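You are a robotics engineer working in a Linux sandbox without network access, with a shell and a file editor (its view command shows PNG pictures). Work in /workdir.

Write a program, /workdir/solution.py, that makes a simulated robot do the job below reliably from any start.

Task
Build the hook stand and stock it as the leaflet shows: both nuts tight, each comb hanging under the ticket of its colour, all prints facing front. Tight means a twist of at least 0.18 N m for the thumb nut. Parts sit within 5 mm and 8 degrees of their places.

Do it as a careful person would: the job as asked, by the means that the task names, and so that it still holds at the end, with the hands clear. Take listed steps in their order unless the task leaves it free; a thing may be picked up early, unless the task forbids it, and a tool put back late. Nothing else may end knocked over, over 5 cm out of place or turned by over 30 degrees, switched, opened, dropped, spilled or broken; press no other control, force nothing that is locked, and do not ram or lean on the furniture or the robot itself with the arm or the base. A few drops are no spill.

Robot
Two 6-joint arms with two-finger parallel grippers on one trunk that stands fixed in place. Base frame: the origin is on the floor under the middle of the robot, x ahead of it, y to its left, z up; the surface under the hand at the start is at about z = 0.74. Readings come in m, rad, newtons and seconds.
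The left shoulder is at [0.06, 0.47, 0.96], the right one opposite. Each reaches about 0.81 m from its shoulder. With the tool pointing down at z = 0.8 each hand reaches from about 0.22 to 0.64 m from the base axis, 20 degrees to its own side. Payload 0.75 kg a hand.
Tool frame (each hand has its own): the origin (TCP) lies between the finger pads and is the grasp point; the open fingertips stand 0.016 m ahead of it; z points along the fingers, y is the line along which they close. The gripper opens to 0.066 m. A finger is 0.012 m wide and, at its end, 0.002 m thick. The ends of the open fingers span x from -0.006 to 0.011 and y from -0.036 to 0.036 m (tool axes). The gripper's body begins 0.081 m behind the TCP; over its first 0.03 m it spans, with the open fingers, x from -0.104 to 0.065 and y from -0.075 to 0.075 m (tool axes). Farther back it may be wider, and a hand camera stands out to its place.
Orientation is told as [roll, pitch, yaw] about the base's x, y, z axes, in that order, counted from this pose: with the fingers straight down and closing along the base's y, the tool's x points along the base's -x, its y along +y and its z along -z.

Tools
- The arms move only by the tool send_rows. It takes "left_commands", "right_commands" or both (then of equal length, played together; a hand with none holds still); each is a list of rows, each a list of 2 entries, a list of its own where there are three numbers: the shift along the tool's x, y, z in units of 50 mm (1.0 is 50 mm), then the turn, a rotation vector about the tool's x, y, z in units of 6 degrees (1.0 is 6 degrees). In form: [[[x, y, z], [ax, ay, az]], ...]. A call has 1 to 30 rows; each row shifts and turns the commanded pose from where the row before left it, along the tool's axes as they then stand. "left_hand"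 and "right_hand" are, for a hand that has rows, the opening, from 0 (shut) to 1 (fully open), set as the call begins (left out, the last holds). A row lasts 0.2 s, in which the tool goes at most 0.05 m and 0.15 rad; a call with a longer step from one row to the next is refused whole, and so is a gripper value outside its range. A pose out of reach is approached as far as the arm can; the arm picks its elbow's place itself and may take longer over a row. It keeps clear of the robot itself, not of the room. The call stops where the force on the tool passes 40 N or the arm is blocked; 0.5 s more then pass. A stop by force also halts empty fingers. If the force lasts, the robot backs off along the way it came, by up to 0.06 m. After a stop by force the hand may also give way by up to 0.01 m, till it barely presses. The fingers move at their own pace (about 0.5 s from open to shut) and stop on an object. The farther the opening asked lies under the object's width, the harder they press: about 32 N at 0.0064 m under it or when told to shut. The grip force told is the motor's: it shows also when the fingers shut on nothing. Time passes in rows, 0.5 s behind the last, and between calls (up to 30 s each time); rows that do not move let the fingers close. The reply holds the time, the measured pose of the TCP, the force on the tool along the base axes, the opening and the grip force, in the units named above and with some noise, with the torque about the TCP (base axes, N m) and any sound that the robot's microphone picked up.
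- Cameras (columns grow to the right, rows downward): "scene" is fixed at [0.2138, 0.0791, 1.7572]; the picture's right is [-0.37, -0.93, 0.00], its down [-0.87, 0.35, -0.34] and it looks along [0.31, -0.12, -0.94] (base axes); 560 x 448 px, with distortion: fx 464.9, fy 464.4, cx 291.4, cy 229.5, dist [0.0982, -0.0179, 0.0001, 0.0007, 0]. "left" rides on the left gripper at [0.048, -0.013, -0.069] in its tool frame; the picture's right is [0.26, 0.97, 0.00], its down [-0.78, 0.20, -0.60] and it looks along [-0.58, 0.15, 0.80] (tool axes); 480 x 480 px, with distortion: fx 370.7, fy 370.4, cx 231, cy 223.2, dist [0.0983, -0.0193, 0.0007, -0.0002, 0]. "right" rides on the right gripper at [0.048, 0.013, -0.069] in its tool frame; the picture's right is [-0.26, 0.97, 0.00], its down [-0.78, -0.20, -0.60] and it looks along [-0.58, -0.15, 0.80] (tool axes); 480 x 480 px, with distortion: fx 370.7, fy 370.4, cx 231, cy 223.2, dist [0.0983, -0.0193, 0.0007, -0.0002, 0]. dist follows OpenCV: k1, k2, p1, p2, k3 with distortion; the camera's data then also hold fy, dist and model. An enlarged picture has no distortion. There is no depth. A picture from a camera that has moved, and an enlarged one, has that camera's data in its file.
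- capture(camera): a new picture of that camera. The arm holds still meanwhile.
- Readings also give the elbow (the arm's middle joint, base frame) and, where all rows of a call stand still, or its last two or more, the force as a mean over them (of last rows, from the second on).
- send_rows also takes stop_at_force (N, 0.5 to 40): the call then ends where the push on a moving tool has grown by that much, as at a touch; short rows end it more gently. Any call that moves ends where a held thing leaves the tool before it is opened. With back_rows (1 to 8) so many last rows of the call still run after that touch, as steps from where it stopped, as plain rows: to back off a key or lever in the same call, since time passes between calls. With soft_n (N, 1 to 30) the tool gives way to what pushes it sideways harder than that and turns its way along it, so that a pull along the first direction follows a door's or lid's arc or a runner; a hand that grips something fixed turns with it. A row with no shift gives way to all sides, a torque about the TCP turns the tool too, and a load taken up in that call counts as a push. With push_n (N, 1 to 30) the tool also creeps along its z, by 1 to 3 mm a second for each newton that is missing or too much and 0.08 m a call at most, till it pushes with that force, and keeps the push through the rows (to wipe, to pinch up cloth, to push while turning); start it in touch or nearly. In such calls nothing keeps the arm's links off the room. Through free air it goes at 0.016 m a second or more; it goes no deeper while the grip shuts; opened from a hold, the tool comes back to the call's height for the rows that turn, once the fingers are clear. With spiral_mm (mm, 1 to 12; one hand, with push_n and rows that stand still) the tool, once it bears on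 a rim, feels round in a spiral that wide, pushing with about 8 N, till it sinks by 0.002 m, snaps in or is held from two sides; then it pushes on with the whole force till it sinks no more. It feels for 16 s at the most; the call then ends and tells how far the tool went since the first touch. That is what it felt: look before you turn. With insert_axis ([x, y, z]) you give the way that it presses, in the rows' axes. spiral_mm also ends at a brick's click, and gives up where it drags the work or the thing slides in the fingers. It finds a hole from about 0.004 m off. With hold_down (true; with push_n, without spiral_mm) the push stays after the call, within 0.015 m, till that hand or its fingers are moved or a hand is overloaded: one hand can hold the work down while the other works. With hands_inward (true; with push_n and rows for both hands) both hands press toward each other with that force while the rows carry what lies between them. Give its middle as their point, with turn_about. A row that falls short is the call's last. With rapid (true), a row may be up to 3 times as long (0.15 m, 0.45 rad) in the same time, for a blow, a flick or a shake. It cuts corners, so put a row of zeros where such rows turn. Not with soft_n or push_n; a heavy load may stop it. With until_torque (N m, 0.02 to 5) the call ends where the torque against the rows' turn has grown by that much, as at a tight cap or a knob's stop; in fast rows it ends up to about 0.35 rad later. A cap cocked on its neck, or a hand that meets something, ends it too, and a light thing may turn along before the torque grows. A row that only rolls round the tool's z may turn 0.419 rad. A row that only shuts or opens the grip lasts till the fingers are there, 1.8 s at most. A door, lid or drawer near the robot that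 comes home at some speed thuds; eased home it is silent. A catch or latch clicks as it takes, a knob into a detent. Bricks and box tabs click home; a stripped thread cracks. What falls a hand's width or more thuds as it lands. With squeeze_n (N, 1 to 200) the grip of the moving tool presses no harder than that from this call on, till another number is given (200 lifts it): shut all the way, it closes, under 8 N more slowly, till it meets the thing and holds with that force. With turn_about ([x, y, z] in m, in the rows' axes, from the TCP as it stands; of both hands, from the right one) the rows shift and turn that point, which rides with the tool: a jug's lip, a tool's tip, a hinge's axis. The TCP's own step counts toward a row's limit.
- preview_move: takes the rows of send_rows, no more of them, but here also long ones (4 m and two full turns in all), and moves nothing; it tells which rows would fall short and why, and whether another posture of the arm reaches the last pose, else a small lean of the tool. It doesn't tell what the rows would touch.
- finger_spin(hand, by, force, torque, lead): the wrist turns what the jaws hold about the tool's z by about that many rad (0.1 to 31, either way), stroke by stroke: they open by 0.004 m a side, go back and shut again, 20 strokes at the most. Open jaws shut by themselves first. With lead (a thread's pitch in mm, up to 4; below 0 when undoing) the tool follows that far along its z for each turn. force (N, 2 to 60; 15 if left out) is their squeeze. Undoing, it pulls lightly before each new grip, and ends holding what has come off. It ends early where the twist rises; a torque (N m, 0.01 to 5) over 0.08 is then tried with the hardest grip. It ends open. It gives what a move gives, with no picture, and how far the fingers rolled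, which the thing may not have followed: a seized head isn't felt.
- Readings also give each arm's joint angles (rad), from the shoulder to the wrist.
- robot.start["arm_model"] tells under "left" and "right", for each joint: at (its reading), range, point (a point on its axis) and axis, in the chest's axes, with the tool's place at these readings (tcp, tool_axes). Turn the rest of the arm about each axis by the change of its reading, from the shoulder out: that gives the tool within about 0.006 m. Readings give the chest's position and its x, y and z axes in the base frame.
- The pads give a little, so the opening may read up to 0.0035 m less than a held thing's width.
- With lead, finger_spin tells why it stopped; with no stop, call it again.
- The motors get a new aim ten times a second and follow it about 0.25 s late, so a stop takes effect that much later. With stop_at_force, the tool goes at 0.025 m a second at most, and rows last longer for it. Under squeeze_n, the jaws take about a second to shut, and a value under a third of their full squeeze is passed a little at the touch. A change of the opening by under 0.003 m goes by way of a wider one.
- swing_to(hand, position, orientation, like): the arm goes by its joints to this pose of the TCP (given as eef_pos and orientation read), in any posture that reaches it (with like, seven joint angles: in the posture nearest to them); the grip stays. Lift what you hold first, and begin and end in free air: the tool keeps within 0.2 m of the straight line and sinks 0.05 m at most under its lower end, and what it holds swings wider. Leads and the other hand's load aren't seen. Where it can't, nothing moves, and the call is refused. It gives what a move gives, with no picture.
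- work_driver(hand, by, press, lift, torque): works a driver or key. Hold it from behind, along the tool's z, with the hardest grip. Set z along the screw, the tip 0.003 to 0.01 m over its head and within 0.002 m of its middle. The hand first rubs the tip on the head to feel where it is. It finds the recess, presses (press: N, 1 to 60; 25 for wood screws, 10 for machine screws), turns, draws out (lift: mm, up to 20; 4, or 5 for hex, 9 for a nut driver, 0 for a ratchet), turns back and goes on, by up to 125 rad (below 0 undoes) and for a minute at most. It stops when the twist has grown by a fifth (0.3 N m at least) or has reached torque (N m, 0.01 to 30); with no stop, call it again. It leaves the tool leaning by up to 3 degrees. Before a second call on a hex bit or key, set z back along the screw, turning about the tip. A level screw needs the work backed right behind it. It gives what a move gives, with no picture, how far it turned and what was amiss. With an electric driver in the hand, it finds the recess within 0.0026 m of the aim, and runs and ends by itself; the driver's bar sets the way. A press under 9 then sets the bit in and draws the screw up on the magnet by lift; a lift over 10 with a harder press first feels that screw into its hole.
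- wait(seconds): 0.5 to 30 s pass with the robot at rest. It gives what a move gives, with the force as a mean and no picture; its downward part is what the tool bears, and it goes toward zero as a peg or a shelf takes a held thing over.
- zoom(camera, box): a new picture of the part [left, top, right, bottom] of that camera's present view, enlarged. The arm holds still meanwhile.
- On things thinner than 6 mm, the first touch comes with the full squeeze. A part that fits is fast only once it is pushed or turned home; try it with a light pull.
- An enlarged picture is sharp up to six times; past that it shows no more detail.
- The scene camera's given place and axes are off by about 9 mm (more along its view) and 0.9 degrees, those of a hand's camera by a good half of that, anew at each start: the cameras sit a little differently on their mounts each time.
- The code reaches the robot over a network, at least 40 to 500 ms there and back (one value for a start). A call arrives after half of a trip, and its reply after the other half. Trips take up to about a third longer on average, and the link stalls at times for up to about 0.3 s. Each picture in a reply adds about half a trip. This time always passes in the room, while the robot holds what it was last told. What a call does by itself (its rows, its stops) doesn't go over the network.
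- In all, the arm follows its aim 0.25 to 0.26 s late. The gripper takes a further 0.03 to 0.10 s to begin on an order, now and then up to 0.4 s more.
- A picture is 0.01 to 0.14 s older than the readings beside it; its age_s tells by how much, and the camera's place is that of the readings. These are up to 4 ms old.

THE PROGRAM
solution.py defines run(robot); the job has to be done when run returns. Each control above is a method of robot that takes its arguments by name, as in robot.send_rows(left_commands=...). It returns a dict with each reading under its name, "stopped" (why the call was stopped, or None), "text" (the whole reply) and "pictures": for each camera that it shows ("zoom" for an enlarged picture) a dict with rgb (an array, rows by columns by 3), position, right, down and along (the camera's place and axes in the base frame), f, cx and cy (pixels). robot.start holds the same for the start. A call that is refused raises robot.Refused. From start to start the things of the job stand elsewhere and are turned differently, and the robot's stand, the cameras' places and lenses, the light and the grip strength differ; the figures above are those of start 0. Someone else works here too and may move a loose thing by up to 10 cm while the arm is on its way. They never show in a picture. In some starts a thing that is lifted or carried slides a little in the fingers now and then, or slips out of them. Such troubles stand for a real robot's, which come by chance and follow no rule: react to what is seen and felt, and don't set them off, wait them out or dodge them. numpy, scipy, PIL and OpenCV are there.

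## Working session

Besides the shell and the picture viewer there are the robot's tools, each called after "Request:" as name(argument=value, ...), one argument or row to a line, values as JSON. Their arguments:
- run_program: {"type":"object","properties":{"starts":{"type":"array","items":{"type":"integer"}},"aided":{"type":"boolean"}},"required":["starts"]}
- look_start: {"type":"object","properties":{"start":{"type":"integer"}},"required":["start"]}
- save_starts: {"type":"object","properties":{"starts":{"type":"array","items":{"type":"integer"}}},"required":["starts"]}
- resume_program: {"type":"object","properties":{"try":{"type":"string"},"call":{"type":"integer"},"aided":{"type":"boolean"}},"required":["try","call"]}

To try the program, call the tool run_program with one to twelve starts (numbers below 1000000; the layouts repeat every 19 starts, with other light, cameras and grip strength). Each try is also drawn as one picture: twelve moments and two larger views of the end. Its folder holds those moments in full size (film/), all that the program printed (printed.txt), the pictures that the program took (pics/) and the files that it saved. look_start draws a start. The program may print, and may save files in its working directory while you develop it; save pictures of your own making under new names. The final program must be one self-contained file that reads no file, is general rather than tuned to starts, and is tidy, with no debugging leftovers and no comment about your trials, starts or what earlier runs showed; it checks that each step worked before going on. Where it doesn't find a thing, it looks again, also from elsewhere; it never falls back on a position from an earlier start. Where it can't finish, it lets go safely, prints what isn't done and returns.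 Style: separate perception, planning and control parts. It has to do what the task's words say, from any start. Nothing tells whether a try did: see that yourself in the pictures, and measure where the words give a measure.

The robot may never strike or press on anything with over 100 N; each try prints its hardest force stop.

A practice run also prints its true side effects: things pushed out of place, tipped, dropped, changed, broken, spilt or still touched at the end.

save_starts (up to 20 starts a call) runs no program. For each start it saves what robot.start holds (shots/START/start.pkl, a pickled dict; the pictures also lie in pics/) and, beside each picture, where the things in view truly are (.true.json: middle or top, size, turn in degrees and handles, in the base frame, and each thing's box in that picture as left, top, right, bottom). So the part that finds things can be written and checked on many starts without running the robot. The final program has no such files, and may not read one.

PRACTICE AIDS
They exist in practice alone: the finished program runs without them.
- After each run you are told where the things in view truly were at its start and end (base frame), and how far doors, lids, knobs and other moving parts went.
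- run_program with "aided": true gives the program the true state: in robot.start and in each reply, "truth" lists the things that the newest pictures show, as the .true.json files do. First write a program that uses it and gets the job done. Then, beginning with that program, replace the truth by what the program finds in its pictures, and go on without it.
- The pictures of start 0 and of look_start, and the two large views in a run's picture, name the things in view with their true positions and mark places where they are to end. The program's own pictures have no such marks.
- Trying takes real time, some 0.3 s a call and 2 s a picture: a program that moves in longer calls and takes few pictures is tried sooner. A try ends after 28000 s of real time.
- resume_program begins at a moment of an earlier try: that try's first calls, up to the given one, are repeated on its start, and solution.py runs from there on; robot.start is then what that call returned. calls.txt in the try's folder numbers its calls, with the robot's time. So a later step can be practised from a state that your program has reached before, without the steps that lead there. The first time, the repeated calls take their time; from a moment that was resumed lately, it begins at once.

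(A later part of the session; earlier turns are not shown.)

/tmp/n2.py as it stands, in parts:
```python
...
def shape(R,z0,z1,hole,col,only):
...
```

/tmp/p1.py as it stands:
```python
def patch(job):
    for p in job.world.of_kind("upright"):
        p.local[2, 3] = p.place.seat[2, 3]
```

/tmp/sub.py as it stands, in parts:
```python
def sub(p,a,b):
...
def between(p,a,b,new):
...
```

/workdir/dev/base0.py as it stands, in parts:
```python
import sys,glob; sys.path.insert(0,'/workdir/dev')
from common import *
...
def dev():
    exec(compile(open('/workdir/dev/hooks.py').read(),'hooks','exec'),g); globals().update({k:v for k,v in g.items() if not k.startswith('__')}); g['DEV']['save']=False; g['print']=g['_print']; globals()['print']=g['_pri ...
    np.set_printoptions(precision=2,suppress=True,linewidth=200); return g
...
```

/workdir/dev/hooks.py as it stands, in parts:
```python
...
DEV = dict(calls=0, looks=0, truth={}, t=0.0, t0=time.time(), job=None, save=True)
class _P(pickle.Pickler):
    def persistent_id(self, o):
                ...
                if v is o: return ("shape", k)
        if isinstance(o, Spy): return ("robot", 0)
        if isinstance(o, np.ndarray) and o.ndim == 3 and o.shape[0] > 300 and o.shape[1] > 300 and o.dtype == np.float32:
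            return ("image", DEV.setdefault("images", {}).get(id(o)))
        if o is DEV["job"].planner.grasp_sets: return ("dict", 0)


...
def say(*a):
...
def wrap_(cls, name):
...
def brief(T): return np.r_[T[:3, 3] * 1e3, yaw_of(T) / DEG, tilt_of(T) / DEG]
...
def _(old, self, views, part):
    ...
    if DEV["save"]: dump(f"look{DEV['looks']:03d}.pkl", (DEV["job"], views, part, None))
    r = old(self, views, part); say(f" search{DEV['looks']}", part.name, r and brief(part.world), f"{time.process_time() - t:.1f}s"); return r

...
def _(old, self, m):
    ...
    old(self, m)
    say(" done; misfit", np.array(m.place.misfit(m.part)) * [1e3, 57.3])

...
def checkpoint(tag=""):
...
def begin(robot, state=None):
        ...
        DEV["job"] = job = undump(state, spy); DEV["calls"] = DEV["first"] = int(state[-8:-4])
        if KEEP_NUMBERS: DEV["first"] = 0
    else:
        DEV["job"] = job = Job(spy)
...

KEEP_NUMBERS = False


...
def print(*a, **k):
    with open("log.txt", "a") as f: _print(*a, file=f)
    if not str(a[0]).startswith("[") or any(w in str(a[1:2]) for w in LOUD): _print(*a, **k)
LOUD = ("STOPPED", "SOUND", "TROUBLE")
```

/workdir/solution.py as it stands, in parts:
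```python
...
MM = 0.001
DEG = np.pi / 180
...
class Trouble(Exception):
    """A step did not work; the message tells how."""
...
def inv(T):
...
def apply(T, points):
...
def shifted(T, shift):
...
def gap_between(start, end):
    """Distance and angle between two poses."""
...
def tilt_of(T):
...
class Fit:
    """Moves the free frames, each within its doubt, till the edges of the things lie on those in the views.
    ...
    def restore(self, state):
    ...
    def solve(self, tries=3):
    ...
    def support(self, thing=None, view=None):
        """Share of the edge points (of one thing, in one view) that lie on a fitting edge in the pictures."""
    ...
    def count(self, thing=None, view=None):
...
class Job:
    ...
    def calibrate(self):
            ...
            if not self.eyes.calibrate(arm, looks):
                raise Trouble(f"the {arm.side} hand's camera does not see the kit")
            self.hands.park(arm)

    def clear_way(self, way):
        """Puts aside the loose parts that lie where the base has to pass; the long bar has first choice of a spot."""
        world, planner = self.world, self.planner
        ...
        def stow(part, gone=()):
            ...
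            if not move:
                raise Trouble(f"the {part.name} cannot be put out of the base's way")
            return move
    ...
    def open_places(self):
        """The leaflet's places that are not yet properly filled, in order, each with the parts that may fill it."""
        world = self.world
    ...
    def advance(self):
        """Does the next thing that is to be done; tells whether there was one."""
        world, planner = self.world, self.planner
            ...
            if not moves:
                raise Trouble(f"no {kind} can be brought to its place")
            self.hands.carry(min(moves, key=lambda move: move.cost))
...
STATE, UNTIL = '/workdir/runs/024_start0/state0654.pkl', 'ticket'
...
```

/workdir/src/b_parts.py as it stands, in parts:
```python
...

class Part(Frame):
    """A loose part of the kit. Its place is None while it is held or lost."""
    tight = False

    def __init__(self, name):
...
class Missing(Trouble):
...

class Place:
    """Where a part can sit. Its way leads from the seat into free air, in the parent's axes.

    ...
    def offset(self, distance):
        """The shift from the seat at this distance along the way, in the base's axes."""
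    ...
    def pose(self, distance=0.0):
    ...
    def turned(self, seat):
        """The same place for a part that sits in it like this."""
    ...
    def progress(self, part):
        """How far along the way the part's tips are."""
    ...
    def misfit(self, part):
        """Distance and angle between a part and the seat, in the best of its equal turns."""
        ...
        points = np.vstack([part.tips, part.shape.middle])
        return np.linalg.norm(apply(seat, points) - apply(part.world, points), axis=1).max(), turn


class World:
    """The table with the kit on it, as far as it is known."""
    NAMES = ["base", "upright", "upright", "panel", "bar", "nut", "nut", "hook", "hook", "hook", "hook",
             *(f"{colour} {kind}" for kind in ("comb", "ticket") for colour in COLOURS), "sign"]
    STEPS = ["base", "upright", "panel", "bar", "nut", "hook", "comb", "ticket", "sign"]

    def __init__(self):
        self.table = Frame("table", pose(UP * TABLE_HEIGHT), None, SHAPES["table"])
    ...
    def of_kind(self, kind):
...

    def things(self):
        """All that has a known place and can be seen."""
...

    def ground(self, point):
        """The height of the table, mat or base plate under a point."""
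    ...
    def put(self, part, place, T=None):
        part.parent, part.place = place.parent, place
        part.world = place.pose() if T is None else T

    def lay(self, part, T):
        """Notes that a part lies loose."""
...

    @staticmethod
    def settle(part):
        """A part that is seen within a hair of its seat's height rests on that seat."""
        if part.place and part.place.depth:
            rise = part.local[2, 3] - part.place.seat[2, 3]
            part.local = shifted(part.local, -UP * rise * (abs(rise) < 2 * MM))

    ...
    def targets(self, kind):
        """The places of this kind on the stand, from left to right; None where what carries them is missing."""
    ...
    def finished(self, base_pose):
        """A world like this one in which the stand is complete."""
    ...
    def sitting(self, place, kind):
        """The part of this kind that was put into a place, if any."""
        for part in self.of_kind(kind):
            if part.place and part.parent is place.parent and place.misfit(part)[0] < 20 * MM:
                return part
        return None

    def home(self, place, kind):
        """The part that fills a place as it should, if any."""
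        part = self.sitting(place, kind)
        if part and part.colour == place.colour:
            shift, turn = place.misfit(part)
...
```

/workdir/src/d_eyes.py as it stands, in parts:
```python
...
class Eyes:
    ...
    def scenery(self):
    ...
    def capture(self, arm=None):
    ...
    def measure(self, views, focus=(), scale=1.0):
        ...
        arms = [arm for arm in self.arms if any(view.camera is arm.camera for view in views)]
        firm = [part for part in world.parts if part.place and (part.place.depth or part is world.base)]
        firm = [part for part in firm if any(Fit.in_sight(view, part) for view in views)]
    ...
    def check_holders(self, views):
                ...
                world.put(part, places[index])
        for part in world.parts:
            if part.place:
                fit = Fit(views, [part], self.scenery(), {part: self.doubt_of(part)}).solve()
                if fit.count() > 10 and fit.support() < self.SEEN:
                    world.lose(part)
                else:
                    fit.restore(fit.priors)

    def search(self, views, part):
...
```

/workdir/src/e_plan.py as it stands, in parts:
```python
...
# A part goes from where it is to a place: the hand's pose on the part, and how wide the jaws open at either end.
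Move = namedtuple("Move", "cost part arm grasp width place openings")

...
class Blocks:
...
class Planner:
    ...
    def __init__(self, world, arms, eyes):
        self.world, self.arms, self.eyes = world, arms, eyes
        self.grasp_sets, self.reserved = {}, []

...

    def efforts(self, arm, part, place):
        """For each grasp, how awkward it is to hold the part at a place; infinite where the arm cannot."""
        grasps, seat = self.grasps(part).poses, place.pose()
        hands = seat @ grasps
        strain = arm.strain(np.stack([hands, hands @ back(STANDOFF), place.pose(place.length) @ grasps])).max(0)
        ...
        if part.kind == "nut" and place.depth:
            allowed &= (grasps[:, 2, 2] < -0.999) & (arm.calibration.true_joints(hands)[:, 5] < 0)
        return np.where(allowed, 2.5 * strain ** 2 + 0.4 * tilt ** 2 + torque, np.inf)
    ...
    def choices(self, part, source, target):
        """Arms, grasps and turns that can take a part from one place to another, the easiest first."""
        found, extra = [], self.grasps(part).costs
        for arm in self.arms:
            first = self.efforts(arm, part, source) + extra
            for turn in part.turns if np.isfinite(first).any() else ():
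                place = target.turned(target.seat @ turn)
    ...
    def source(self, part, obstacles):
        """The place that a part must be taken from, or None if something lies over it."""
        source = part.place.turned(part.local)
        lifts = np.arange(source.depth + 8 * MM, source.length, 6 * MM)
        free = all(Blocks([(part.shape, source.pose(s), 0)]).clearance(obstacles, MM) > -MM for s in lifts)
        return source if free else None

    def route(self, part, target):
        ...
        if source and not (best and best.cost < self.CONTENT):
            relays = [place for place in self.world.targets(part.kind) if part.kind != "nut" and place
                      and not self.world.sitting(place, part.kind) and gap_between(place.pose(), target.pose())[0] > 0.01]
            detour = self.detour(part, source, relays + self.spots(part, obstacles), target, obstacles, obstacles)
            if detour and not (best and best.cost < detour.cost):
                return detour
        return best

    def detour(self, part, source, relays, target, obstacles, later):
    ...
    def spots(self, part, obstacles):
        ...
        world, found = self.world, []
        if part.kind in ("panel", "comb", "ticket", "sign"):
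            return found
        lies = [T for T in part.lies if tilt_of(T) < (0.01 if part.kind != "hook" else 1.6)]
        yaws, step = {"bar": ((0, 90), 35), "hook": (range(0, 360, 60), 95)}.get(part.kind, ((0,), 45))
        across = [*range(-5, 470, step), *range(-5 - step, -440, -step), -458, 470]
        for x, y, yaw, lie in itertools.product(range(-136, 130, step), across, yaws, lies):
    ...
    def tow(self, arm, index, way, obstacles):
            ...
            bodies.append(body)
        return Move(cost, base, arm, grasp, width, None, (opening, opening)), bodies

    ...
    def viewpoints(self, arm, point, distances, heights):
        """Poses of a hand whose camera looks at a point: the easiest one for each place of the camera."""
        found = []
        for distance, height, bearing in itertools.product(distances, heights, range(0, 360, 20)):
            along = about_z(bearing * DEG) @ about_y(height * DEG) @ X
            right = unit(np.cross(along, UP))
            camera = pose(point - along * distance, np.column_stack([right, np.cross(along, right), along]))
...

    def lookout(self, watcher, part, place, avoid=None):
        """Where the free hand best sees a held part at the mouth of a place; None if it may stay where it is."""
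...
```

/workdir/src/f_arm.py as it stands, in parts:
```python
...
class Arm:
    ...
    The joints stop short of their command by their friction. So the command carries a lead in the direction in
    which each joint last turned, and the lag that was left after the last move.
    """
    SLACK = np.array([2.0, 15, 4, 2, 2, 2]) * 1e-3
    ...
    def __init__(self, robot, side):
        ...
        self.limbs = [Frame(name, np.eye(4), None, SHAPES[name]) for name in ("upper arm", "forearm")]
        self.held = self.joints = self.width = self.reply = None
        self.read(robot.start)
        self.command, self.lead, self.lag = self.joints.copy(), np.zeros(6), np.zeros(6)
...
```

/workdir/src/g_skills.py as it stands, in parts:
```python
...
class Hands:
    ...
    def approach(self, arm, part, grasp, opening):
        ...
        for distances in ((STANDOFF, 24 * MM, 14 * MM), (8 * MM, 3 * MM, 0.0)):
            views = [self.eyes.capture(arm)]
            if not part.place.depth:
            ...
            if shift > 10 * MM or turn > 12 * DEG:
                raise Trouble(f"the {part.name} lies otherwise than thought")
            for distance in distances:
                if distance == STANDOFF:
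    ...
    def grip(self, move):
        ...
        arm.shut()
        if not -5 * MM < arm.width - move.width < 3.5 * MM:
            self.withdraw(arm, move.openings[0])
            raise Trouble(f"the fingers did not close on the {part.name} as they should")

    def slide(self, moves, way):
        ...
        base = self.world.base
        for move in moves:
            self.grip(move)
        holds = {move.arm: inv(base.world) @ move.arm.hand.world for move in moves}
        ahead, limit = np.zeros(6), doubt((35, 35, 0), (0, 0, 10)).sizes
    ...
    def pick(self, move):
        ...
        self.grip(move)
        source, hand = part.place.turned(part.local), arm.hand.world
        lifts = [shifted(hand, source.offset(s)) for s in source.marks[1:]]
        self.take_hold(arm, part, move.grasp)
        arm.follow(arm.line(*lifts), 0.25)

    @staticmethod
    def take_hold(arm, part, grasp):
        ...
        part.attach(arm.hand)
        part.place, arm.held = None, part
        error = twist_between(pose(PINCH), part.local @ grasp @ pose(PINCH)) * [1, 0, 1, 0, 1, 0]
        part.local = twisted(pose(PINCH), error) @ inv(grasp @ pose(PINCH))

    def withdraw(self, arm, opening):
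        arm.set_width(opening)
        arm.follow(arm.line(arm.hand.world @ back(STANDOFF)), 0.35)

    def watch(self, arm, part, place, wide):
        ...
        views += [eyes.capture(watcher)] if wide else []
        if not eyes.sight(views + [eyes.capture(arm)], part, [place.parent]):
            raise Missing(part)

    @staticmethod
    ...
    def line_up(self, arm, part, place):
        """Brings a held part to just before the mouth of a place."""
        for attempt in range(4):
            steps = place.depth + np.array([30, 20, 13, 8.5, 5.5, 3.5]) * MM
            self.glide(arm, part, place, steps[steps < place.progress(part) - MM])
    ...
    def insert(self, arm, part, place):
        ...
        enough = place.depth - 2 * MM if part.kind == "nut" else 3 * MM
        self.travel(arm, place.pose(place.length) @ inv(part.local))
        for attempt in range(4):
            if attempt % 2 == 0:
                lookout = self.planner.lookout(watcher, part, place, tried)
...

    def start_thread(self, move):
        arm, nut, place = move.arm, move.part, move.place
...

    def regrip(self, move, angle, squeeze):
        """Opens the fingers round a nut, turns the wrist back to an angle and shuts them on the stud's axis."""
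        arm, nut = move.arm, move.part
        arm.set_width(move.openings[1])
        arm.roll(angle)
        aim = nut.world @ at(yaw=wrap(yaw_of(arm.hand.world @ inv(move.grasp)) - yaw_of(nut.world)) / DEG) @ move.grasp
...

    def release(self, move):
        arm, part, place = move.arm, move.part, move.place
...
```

```bash
cd /workdir && cat > /tmp/e4.py <<'EOF'
import sys; sys.path.insert(0,'/workdir/dev')
from sub import *
# ---- parts
sub('src/b_parts.py','''    """A loose part of the kit. Its place is None while it is held or lost."""
    tight = False
''','''    """A part of the kit. Its place is None while it is held or lost; it is seated once it was seen to sit well."""
    seated = tight = False
''')
sub('src/b_parts.py','''class Place:
''','''class Moved(Trouble):
    """A part was found a little way off, so the move has to be planned anew."""


class Place:
''')
sub('src/b_parts.py','''axis=1).max(), turn

''','''axis=1).max(), turn

    def holds(self, part, slack=1.0):
        """Whether a part sits here as it should."""
        shift, turn = self.misfit(part)
        rise = abs(part.world[2, 3] - self.pose()[2, 3])
        fast = part.tight if part.kind == "nut" else turn < 5.5 * DEG * slack
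        return bool(fast and shift < 4.2 * MM * slack and rise < 2.5 * MM * slack)

''')
between('src/b_parts.py','    def things(self):','    def ground(','''    def known(self):
        return [part for part in self.parts if all(link.parent for link in part.chain() if link in self.parts)]

    def things(self):
        """All that has a known place and can be seen."""
        return [self.table] + self.mats + self.known()

    def load(self, carrier):
        return [part for part in self.parts if part.parent is carrier]

''')
sub('src/b_parts.py','''        part.parent, part.place = place.parent, place
''','''        part.parent, part.place, part.seated = place.parent, place, False
''')
sub('src/b_parts.py','''    @staticmethod
    def lose(part):
        part.parent = part.place = None
''','''    def lose(self, part):
        """Notes that a part's place is unknown; only the base keeps its load."""
        for other in self.load(part) if part is not self.base else ():
            self.lose(other)
        part.parent = part.place = None
        part.seated = part.tight = False
''')
between('src/b_parts.py','        if part and part.colour == place.colour:',None,'''        return part if part and part.seated and part.colour == place.colour else None

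    def vacancies(self, kind):
        """The holders and places on the stand in which no part of this kind sits."""
        return [place for place in self.holders(kind) + self.targets(kind) if place and not self.sitting(place, kind)]
''')
sub('src/b_parts.py','''        for part in self.of_kind(kind):
            if part.place and part.parent is place.parent and place.misfit(part)[0] < 20 * MM:
                return part
''','''        for part in self.of_kind(kind):
            if part.place and part.place.depth and part.parent is place.parent:
                if gap_between(part.place.seat, place.seat)[0] < 10 * MM:
                    return part
''')
# ---- eyes
sub('src/d_eyes.py','''firm = [part for part in world.parts if part.place''','''firm = [part for part in world.known() if part.place''')
sub('src/d_eyes.py','''        for part in world.parts:
            if part.place:
                fit = Fit(views, [part], self.scenery(), {part: self.doubt_of(part)}).solve()
                if fit.count() > 10 and fit.support() < self.SEEN:
                    world.lose(part)
                else:
                    fit.restore(fit.priors)
''','''        for part in world.known():
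            if self.absent(views, part):
                world.lose(part)

    def absent(self, views, part):
        """Whether these views should show a part at its place and do not."""
        fit = Fit(views, [part], self.scenery(), {part: self.doubt_of(part)}).solve()
        absent = fit.count() > 10 and fit.support() < self.SEEN
        if absent or part.place.depth:
            fit.restore(fit.priors)
        return absent
''')
# ---- plan
sub('src/e_plan.py','''Move = namedtuple("Move", "cost part arm grasp width place openings")''','''Move = namedtuple("Move", "cost part arm grasp width place openings")''')
sub('src/e_plan.py','''self.grasp_sets, self.reserved = {}, []''','''self.grasp_sets, self.reserved, self.failed = {}, [], []''')
sub('src/e_plan.py','''    def efforts(self, arm, part, place):
        """For each grasp, how awkward it is to hold the part at a place; infinite where the arm cannot."""
        grasps, seat = self.grasps(part).poses, place.pose()
''','''    def misgivings(self, arm, part):
        """For each grasp, its own cost and what the failures of grasps like it add."""
        grasps = self.grasps(part)
        costs = grasps.costs.copy()
        for move in self.failed:
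            if move.part is part and move.arm is arm:
                costs += 1.2 * (np.abs(grasps.poses - move.grasp).max((1, 2)) < 0.2)
        return costs

    def efforts(self, arm, part, place, grasps=None):
        """For each grasp, how awkward it is to hold the part at a place; infinite where the arm cannot."""
        grasps, seat = self.grasps(part).poses if grasps is None else grasps, place.pose()
''')
sub('src/e_plan.py','''        found, extra = [], self.grasps(part).costs
        for arm in self.arms:
            first = self.efforts(arm, part, source) + extra
''','''        found = []
        for arm in self.arms:
            first = self.efforts(arm, part, source) + self.misgivings(arm, part)
''')
sub('src/e_plan.py','''(grasps[:, 2, 2] < -0.999)''','''(grasps[:, 2, 2] < -0.99)''')
sub('src/e_plan.py','''        """The place that a part must be taken from, or None if something lies over it."""
        source = part.place.turned(part.local)
''','''        """The place that a part must be taken from, or None if it carries something or something lies over it."""
        source = part.place.turned(part.local)
''')
sub('src/e_plan.py','''        return source if free else None
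''','''        return source if free and not self.world.load(part) else None
''')
sub('src/e_plan.py','''            relays = [place for place in self.world.targets(part.kind) if part.kind != "nut" and place
                      and not self.world.sitting(place, part.kind) and gap_between(place.pose(), target.pose())[0] > 0.01]
            detour = self.detour(part, source, relays + self.spots(part, obstacles), target, obstacles, obstacles)
            if detour and not (best and best.cost < detour.cost):
                return detour
        return best
''','''            detour = self.detour(part, source, self.relays(part, target, obstacles), target, obstacles, obstacles)
            if detour and not (best and best.cost < detour.cost):
                return detour
        return best

    def relays(self, part, target, obstacles):
        """The places, other than its target, in which a part can wait."""
        places = [place for place in self.world.vacancies(part.kind) if part.kind != "nut"
                  and gap_between(place.pose(), target.pose())[0] > 0.01
                  and (place.parent is not self.world.table or part.kind == "hook")]
        return places + (self.spots(part, obstacles) if part.kind not in FLAT else [])

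    def unloading(self, move, again):
        """Where a part that is still held after a mishap goes: to its place again, to wait, or just down."""
        part, arm = move.part, move.arm
        obstacles, grasp = self.obstacles(part), inv(part.local)
        holders = [place for place in self.world.vacancies(part.kind) if place.parent is self.world.table]
        for places in ([move.place] * again, self.relays(part, move.place, obstacles), holders, self.spots(part, obstacles)):
            places = [place.turned(place.seat @ turn) for place in places for turn in part.turns]
            efforts = np.array([self.efforts(arm, part, place, grasp[None])[0] for place in places])
            for k in np.argsort(efforts)[:min(30, np.isfinite(efforts).sum())]:
                cost, opening = self.room(arm, part, places[k], grasp, move.width, obstacles, False)
                if cost < np.inf:
                    return move._replace(grasp=grasp, place=places[k], openings=(opening, opening))
        raise Trouble(f"there is no place to put the {part.name} down")
''')
sub('src/e_plan.py','''        if part.kind in ("panel", "comb", "ticket", "sign"):
            return found
        lies = [T for T in part.lies if tilt_of(T) < (0.01 if part.kind != "hook" else 1.6)]
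''','''        lies = [T for T in part.lies if tilt_of(T) < (0.01 if part.kind != "hook" else 1.6)]
        lies = lies if part.kind not in FLAT else [np.eye(4)]
''')
sub('src/b_parts.py','''

class Part(Frame):''','''FLAT = ("panel", "comb", "ticket", "sign")


class Part(Frame):''')
# ---- arm
sub('src/f_arm.py','''        self.held = self.joints = self.width = self.reply = None
''','''        self.joints = self.width = self.reply = self.held = self.dock = self.opening = None
''')
sub('src/f_arm.py','''    which each joint last turned, and the lag that was left after the last move.
''','''    which each joint last turned, and the lag that was left after the last move. While its fingers are at a part,
    opening is how far they may open there; dock is the place that a held part is going into or out of.
''')
# ---- skills
sub('src/g_skills.py','''                raise Trouble(f"the {part.name} lies otherwise than thought")
''','''                raise Moved(f"the {part.name} lies otherwise than thought")
            arm.opening = opening
''')
sub('src/g_skills.py','''        if not -5 * MM < arm.width - move.width < 3.5 * MM:
            self.withdraw(arm, move.openings[0])
            raise Trouble(f"the fingers did not close on the {part.name} as they should")
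''','''        if not self.has_hold(move) or arm.width > move.width + 3.5 * MM:
            raise Trouble(f"the fingers did not close on the {part.name} as they should")

    @staticmethod
    def has_hold(move):
        return move.arm.width > max(move.width - 5 * MM, 0.6 * MM)
''')
sub('src/g_skills.py','''        for move in moves:
            self.withdraw(move.arm, move.openings[1])
''','''        for move in moves:
            self.withdraw(move.arm)
''')
sub('src/g_skills.py','''        source, hand = part.place.turned(part.local), arm.hand.world
        lifts = [shifted(hand, source.offset(s)) for s in source.marks[1:]]
        self.take_hold(arm, part, move.grasp)
        arm.follow(arm.line(*lifts), 0.25)
''','''        arm.dock = part.place.turned(part.local)
        self.take_hold(arm, part, move.grasp)
        self.undock(arm)

    @staticmethod
    def undock(arm):
        """Draws a held part out along the way of its place."""
        place, hand = arm.dock, arm.hand.world
        now = max(place.progress(arm.held), 0)
        lifts = [shifted(hand, place.offset(s) - place.offset(now)) for s in place.marks[place.marks > now]]
        arm.follow(arm.line(*lifts), 0.25)
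        arm.dock = None
''')
sub('src/g_skills.py','''        part.place, arm.held = None, part
''','''        part.place, part.seated, arm.held = None, False, part
''')
sub('src/g_skills.py','''    def withdraw(self, arm, opening):
        arm.set_width(opening)
        arm.follow(arm.line(arm.hand.world @ back(STANDOFF)), 0.35)
''','''    @staticmethod
    def withdraw(arm):
        opening, arm.opening = arm.opening, None
        arm.set_width(opening)
        arm.follow(arm.line(arm.hand.world @ back(STANDOFF)), 0.35)
''')
sub('src/g_skills.py','''        if not eyes.sight(views + [eyes.capture(arm)], part, [place.parent]):
            raise Missing(part)
''','''        views += [eyes.capture(arm)]
        if not eyes.sight(views, part, [place.parent] * (place.parent is not self.world.table)):
            raise Missing(part)
''')
sub('src/g_skills.py','''        self.travel(arm, place.pose(place.length) @ inv(part.local))
        for attempt in range(4):
''','''        for attempt in range(4):
''')
sub('src/g_skills.py','''        self.travel(arm, place.pose(place.length) @ inv(part.local))
        views = [self.eyes.capture(arm)]''','''        views = [self.eyes.capture(arm)]''')
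between('src/g_skills.py','    def start_thread(','    def regrip(','''    def start_thread(self, arm, nut, place):
        self.park(self.planner.other(arm))
        arm.roll(self.STROKE, 0.25, until_torque=0.15)
        self.world.put(nut, place, place.pose(place.progress(nut)))
        arm.held = arm.dock = None

''')
sub('src/g_skills.py','''        arm.set_width(move.openings[1])
        arm.roll(angle)''','''        arm.set_width(arm.opening)
        arm.roll(angle)''')
between('src/g_skills.py','    def release(',None,'''    def release(self, arm):
        """Lets a held part go in the place where it is docked."""
        part, place = arm.held, arm.dock
        if place.depth:
            self.world.put(part, place)
        else:
            self.world.lay(part, shifted(place.pose(), self.offsets(part, place).mean(0)))
        arm.held = arm.dock = None

    def check(self, arm, part):
        """Draws back from a part that was let go and looks at how it sits."""
        self.withdraw(arm)
        eyes, points = self.eyes, apply(part.world, np.vstack([part.shape.middle, part.tips]))
        views = eyes.zooms(None, points, eyes.FIELD) + [eyes.capture(arm)]
        views += eyes.zooms(self.planner.other(arm), points, eyes.FIELD) if part.place.depth else []
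        if not eyes.sight(views, part):
            raise Missing(part)
        part.seated = part.place.holds(part)

    def deliver(self, move):
        arm, part, place = move.arm, move.part, move.place
        self.travel(arm, place.pose(place.length) @ inv(part.local))
        arm.dock, arm.opening = place, move.openings[1]
        if not place.depth:
            self.set_down(arm, part, place)
        else:
            self.insert(arm, part, place)
        if part.kind == "nut" and place.depth:
            self.start_thread(arm, part, place)
            self.tighten(move)
        else:
            self.release(arm)
        self.check(arm, part)

    def carry(self, move):
        """Takes a part to a place. A nut that is on its stud already is eased by a stroke and screwed down again."""
        arm, part = move.arm, move.part
        if part.kind == "nut" and part.place.depth:
            self.approach(arm, part, move.grasp, move.openings[0])
            self.regrip(move, self.STROKE, 200)
            arm.roll(-self.STROKE, 0.15)
            self.tighten(move)
            self.check(arm, part)
        else:
            self.pick(move)
            self.deliver(move)

    def disengage(self, move):
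        """After a mishap, gets the hands clear of the places; a part that is caught in one is left there."""
        for arm in self.arms:
            part = arm.held
            if part and not self.has_hold(move):
                self.world.lose(part)
                arm.held = arm.dock = None
                arm.opening = None if arm.opening is None else arm.width
            elif part and arm.dock and arm.dock.progress(part) < max(arm.dock.depth - 3 * MM, 3 * MM):
                self.release(arm)
                self.check(arm, part)
            elif part and arm.dock:
                self.undock(arm)
            if not arm.held and arm.opening:
                self.withdraw(arm)
''')
sub('src/g_skills.py','''        arm.follow(arm.line(*lifts), 0.25)
        arm.dock = None
''','''        arm.follow(arm.line(*lifts), 0.25)
        arm.dock = arm.opening = None
''')
EOF
python3 /tmp/e4.py
cat > src/h_job.py <<'EOF'


# ======================================================================================
# The job
# ======================================================================================

class Job:
    """Goes through the leaflet's steps. After a mishap it frees the hands, looks round and carries on from there."""
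    MOST_STEPS, MOST_MISHAPS_IN_A_ROW = 110, 9

    def __init__(self, robot):
        self.world, self.arms = World(), [Arm(robot, side) for side in ("left", "right")]
        self.eyes = Eyes(robot, self.world, self.arms)
        self.planner = Planner(self.world, self.arms, self.eyes)
        self.hands = Hands(self.world, self.arms, self.eyes, self.planner)
        self.mishaps = Trouble, robot.Refused
        self.preparations = [self.survey, *(lambda arm=arm: self.calibrate(arm) for arm in self.arms)]
        self.move, self.doubted, self.in_a_row, self.inspected = None, set(), 0, False

    def survey(self):
        world, eyes = self.world, self.eyes
        for arm in self.arms:
            arm.follow([self.planner.parking(arm)], width=arm.FULL_WIDTH)
        views = eyes.find_kit()
        eyes.check_holders(views)
        for part in world.parts:
            if not part.parent and eyes.search(views, part) < eyes.SURE:
                self.doubted.add(part)

    def calibrate(self, arm):
        looks = []
        for T in self.planner.inspections(arm):
            self.hands.travel(arm, T, arm.FULL_WIDTH)
            looks.append((self.eyes.capture(arm), arm.joints))
        seen = self.eyes.calibrate(arm, looks)
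        self.hands.park(arm)
        if not seen:
            raise Trouble(f"the {arm.side} hand's camera does not see the kit")

    def look_round(self):
        """Checks the base, the loose parts and the doubted ones with the hands away, and looks for what is lost."""
        world, eyes = self.world, self.eyes
        self.hands.park()
        views = eyes.overview()
        for part in world.known():
            if part in world.known() and (part in self.doubted or not part.place.depth) and eyes.absent(views, part):
                world.lose(part)
        for part in world.parts:
            if not part.parent and eyes.search(views, part) < eyes.SURE:
                self.look_closer(part)
                views = eyes.overview()
        self.doubted = set()

    def look_closer(self, part):
        """Looks for a part with the hands' cameras: first where it may have been glimpsed, then all over."""
        world, eyes = self.world, self.eyes
        glimpse = part.parent and part.place.turned(part.local)
        for arm, point in self.planner.rounds(glimpse and apply(part.world, part.shape.middle)):
            T = self.planner.overlook(arm, point)
            if T is not None:
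                self.hands.travel(arm, T, arm.FULL_WIDTH)
                view = eyes.capture(arm)
                world.lose(part)
                eyes.measure([view])
                if eyes.search([view], part) > eyes.SURE:
                    break
                world.lose(part)
        if glimpse and not part.parent:
            world.put(part, glimpse)
        self.hands.park()

    def clear_way(self, way):
        """Puts aside the loose parts that lie where the base has to pass; the long bar has first choice of a spot."""
        world, planner = self.world, self.planner
        swept, stand = Blocks([(world.base.shape, T, 10) for T in way]), world.finished(way[-1])

        def stow(part, gone=()):
            if not part.parent or all(Blocks.of([part]).clearance(zone, MM) > 0 for zone in planner.reserved):
                return None
            built = [done for done in stand.parts if world.STEPS.index(done.kind) < world.STEPS.index(part.kind)]
            further_left = sum(other.world[1, 3] > part.world[1, 3] for other in world.of_kind(part.kind))
            move = planner.stow(part, stand.targets(part.kind)[further_left], built, gone)
            if not move:
                raise Trouble(f"the {part.name} cannot be put out of the base's way")
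            return move

        (bar,), small = world.of_kind("bar"), world.of_kind("nut") + world.of_kind("hook")
        planner.reserved = [swept]
        foreseen = stow(bar, [part for part in small if part.place and not part.place.depth])
        for part in small + [bar]:
            kept = [Blocks([(bar.shape, foreseen.place.pose(), 20)])] if foreseen and part is not bar else []
            planner.reserved = [swept] + kept
            move = stow(part)
            if move:
                return move
        planner.reserved = []
        return None

    def move_base(self):
        world, planner, eyes = self.world, self.planner, self.eyes
        move = self.clear_way(planner.base_way())
        if move:
            return self.carry(move)
        moves, way = planner.slide(planner.base_way())
        self.move = moves[0]
        self.hands.slide(moves, way)
        views = eyes.zooms(None, [world.base.world[:3, 3]], 0.45) + [eyes.capture(move.arm) for move in moves]
        if eyes.measure(views, [world.base], 3.0).seen[world.base] < eyes.SEEN:
            raise Missing(world.base)

    def carry(self, move):
        self.move = move
        self.hands.carry(move)
        self.inspected = False

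    def open_places(self):
        """The leaflet's places that are not yet properly filled, in order, each with the parts that may fill it."""
        world = self.world
        for kind in world.STEPS[1:]:
            places = world.targets(kind)[::-1 if kind in ("upright", "ticket") else 1]
            homes = [place and world.home(place, kind) for place in places]
            for i, place in enumerate(places):
                if not homes[i]:
                    sitting = [place and world.sitting(place, kind) for place in places]
                    taken = sitting if kind == "nut" else homes[:i]
                    parts = [part for part in world.of_kind(kind) if part not in taken]
                    parts = [sitting[i]] if sitting[i] else parts
                    yield kind, place, {part: 1.5 * (part in homes) for part in parts
                                        if part.parent and place and part.colour == place.colour}

    def fill(self, kind, place, parts):
        moves = [move._replace(cost=move.cost + extra) for part, extra in parts.items()
                 if (move := self.planner.route(part, place))]
        if not moves:
            self.doubted.update(parts)
            raise Trouble(f"no {kind} can be brought to its place")
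        self.carry(min(moves, key=lambda move: move.cost))

    def inspect(self):
        """Looks the finished stand over; what no longer sits well has to be done again."""
        self.doubted = set(self.world.parts)
        self.look_round()
        self.inspected = True

    def advance(self):
        """Does the next thing that is to be done; tells whether there was one."""
        world, planner = self.world, self.planner
        self.hands.disengage(self.move)
        if self.preparations:
            self.preparations[0]()
            del self.preparations[0]
        elif self.move and self.move.arm.held:
            self.move = planner.unloading(self.move, self.in_a_row < 2)
            self.hands.deliver(self.move)
        elif self.doubted:
            self.look_round()
        elif not world.base.parent:
            raise Missing(world.base)
        elif not world.load(world.base) and not self.hands.near(world.base.world, planner.base_goal()):
            self.move_base()
            self.in_a_row = 0
        elif opening := next(self.open_places(), None):
            self.fill(*opening)
            self.in_a_row = 0
        elif not self.inspected:
            self.inspect()
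        else:
            return False
        return True

    def note(self, mishap):
        print(f"Mishap: {mishap}.")
        self.in_a_row += 1
        if not isinstance(mishap, Moved):
            self.doubted.update([self.world.base, getattr(mishap, "part", self.world.base)])
            if self.move:
                self.doubted.update(link for link in [self.move.part, *self.move.place.parent.chain()]
                                    if link in self.world.parts)
                self.planner.failed.append(self.move)

    def work(self):
        for _ in range(self.MOST_STEPS):
            try:
                if not self.advance():
                    return
            except self.mishaps as mishap:
                self.note(mishap)
                if self.in_a_row > self.MOST_MISHAPS_IN_A_ROW:
                    return

    def leave(self):
        """Puts down what is still held, takes the hands away and tells what is not done."""
        steps = [lambda: self.hands.disengage(self.move)]
        if self.move and self.move.arm.held:
            steps.append(lambda: self.move.arm.held and self.hands.deliver(self.planner.unloading(self.move, False)))
        for step in steps + [lambda arm=arm: self.hands.park(arm) for arm in self.arms]:
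            try:
                step()
            except self.mishaps as mishap:
                print(f"Mishap: {mishap}.")
        missing = [kind for kind, _, _ in self.open_places()]
        print("Not in place: " + ", ".join(missing) + "." if missing else "The stand is built and stocked.")


def run(robot):
    job = Job(robot)
    try:
        job.work()
    finally:
        job.leave()
EOF
cat >> /tmp/e5.py <<'EOF'
import sys; sys.path.insert(0,'/workdir/dev')
from sub import *
sub('src/e_plan.py','''    def lookout(self''','''    def rounds(self, first):
        """Arms and points of the table to look at in a search, beginning with this point if there is one."""
        points = apply(self.world.table.world, np.array(list(itertools.product((-80, 130), range(-400, 500, 200), [0]))) * MM)
        points = points[np.argsort(points[:, 1], kind="stable")]
        for point in ([] if first is None else [first]) + list(points):
            for arm in self.arms:
                if arm.sign * point[1] > -0.1:
                    yield arm, point

    def overlook(self, arm, point):
        """A pose, well clear of all things, from which a hand's camera looks down at a point; or None."""
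        obstacles = self.obstacles(also=self.other(arm).body)
        for height in (75, 55, 38):
            hands = [T for group in self.viewpoints(arm, point, (0.28,), (height,)) for T in group]
            for T in sorted(hands, key=arm.strain):
                if Blocks(self.body(arm, T, arm.FULL_WIDTH, (35.0, 35.0))).clearance(obstacles, MM) > 0:
                    return T
        return None

    def lookout(self''')
sub('src/e_plan.py','''return Move(cost, base, arm, grasp, width, None, (opening, opening)), bodies''','''return Move(cost, base, arm, grasp, width, base.place, (opening, opening)), bodies''')
sub('src/h_job.py','''        self.preparations = [self.survey, *(lambda arm=arm: self.calibrate(arm) for arm in self.arms)]
        self.move, self.doubted, self.in_a_row, self.inspected = None, set(), 0, False
''','''        self.move, self.doubted, self.in_a_row = None, set(), 0
        self.surveyed, self.uncalibrated, self.inspected = False, list(self.arms), False
''')
sub('src/h_job.py','''                self.doubted.add(part)

''','''                self.doubted.add(part)
        self.surveyed = True

''')
sub('src/h_job.py','''camera does not see the kit")
''','''camera does not see the kit")
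        self.uncalibrated.remove(arm)
''')
sub('src/h_job.py','''        if self.preparations:
            self.preparations[0]()
            del self.preparations[0]
''','''        if not self.surveyed:
            self.survey()
        elif self.uncalibrated:
            self.calibrate(self.uncalibrated[0])
''')
sub('dev/hooks.py','''        if KEEP_NUMBERS: DEV["first"] = 0
''','''        if not hasattr(job, "surveyed"):
            job.__dict__.update(move=None, doubted=set(), in_a_row=0, surveyed=True, uncalibrated=[], inspected=False)
            job.planner.failed = []
            for a in job.arms: a.dock = a.opening = None
            for p in job.world.parts: p.seated = bool(p.place and p.place.depth and p.parent is not job.world.table)
        job.mishaps = Trouble, robot.Refused
''')
sub('dev/hooks.py','''        if isinstance(o, Spy): return ("robot", 0)
''','''        if isinstance(o, Spy): return ("robot", 0)
        if o is DEV["job"].mishaps: return ("dict", 1)
''')
sub('dev/hooks.py','''KEEP_NUMBERS = False
''','''@wrap_(Job, "note")
def _(old, self, m):
    say("TROUBLE", repr(m), [f"{f.name}:{f.lineno}" for f in traceback.extract_tb(m.__traceback__) if f.name not in ("_", "<lambda>")][-4:])
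    DEV["troubles"] = DEV.get("troubles", 0) + 1
    old(self, m)
    if DEV["troubles"] > DEV.get("most", 99): raise Halt()


class Halt(Exception): pass


@wrap_(Eyes, "absent")
def _(old, self, views, part):
    r = old(self, views, part)
    if r: say("  absent", part.name)
    return r
''')
sub('dev/hooks.py','''r and brief(part.world), f"{time''','''round(r, 2), r and brief(part.world), f"{time''')
sub('dev/hooks.py','''    say(" done; misfit", np.array(m.place.misfit(m.part)) * [1e3, 57.3])''','''    say(" done; misfit", np.array(m.place.misfit(m.part)) * [1e3, 57.3], m.part.seated)''')
sub('dev/hooks.py','''LOUD = ("STOPPED", "SOUND", "TROUBLE")''','''LOUD = ("SOUND", "TROUBLE")''')
sub('dev/hooks.py','''if not str(a[0]).startswith("[") or any''','''if not str(a[0]).startswith(("[", "Mishap")) or any''')
EOF
python3 /tmp/e5.py
cat > exp/go.py <<'EOF'


def run(robot):
    job = begin(robot, STATE)
    patch(job)
    advance = Job.advance

    def stepping(self):
        if self.surveyed and not self.uncalibrated and not (self.move and self.move.arm.held):
            kind = next(self.open_places(), ['end'])[0]
            if kind == UNTIL and (kind != 'upright' or self.hands.near(self.world.base.world, self.planner.base_goal())): raise Halt()
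        more = advance(self)
        checkpoint()
        return more
    Job.advance = stepping
    try:
        job.work()
        job.leave()
    except Halt:
        pass
    except Exception as t:
        print("FAILED", repr(t), [f"{f.name}:{f.lineno}" for f in traceback.extract_tb(t.__traceback__) if f.name not in ("_", "<lambda>")][-5:])
    print("real", round(time.time() - DEV["t0"]), "cpu", round(time.process_time()))
EOF
echo 'def patch(job): DEV["most"] = 2' > /tmp/p1.py; ./mk.sh 025_start0:690 ticket /tmp/p1.py; python3 -m pyflakes solution.py 2>&1 | head
```

```text
python3.13: No module named pyflakes
```

Request:
resume_program(
  try="025_start0",
  call=690,
  aided=true,
)

```text
start 0: the program ran to its end; ended at 1726 s after 558 calls; force stops 0; side effects: hooks green comb is still touched; picture: runs/026_start0/film.png
truly, at the start (base frame, m): hook stand base middle [0.577, -0.004, 0.762], turned -97.0 degrees; upright middle [0.655, 0.245, 0.829], turned -90.0 degrees; upright middle [0.655, 0.305, 0.829], turned -90.0 degrees; dotted back panel middle [0.52, 0.38, 0.812], turned 0.0 degrees; hook bar middle [0.438, -0.027, 0.751], turned -88.0 degrees; display hook middle [0.434, -0.233, 0.779], turned -90.0 degrees; green comb middle [0.647, -0.335, 0.801], turned -90.0 degrees; green ticket middle [0.465, 0.24, 0.766], turned -90.0 degrees; display hook middle [0.434, -0.285, 0.779], turned -90.0 degrees; pink comb middle [0.567, -0.255, 0.801], turned -90.0 degrees; pink ticket middle [0.545, 0.24, 0.766], turned -90.0 degrees; display hook middle [0.434, -0.337, 0.779], turned -90.0 degrees; orange comb middle [0.647, -0.255, 0.801], turned -90.0 degrees; orange ticket middle [0.465, 0.31, 0.766], turned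 -90.0 degrees; display hook middle [0.434, -0.389, 0.779], turned -90.0 degrees; purple comb middle [0.567, -0.335, 0.801], turned -90.0 degrees
truly, at the end (base frame, m): hook stand base middle [0.386, 0.004, 0.762], turned -90.0 degrees; upright middle [0.43, -0.146, 0.837], turned 179.0 degrees; upright middle [0.428, 0.154, 0.837], turned 179.0 degrees; dotted back panel middle [0.432, 0.004, 0.82], turned -90.0 degrees; hook bar middle [0.43, 0.006, 0.9], turned -90.0 degrees; display hook middle [0.394, -0.096, 0.903], turned -90.0 degrees; green comb middle [0.334, 0.044, 0.86], turned -90.0 degrees; green ticket middle [0.465, 0.24, 0.766], turned -90.0 degrees; display hook middle [0.394, -0.028, 0.903], turned -90.0 degrees; pink ticket middle [0.545, 0.24, 0.766], turned -90.0 degrees; display hook middle [0.393, 0.106, 0.903], turned -88.0 degrees; orange comb middle [0.647, -0.255, 0.801], turned -90.0 degrees; orange ticket middle [0.465, 0.31, 0.766], turned -90.0 degrees; display hook middle [0.394, 0.04, 0.903], turned -91.0 degrees; purple comb middle [0.567, -0.335, 0.801], turned -90.0 degrees; purple ticket middle [0.545, 0.31, 0.766], turned -90.0 degrees
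[1054 1523s 786r] TROUBLE Trouble('the green comb does not go in') ['carry:2502', 'carry:2371', 'deliver:2352', 'insert:2283']
[1159 1633s 996r] TROUBLE Trouble('the green comb does not go in') ['stepping:2826', 'advance:2544', 'deliver:2352', 'insert:2283']
[1248 1726s 1157r] TROUBLE Trouble('the green comb does not go in') ['stepping:2826', 'advance:2544', 'deliver:2352', 'insert:2283']
real 1157 cpu 149
```

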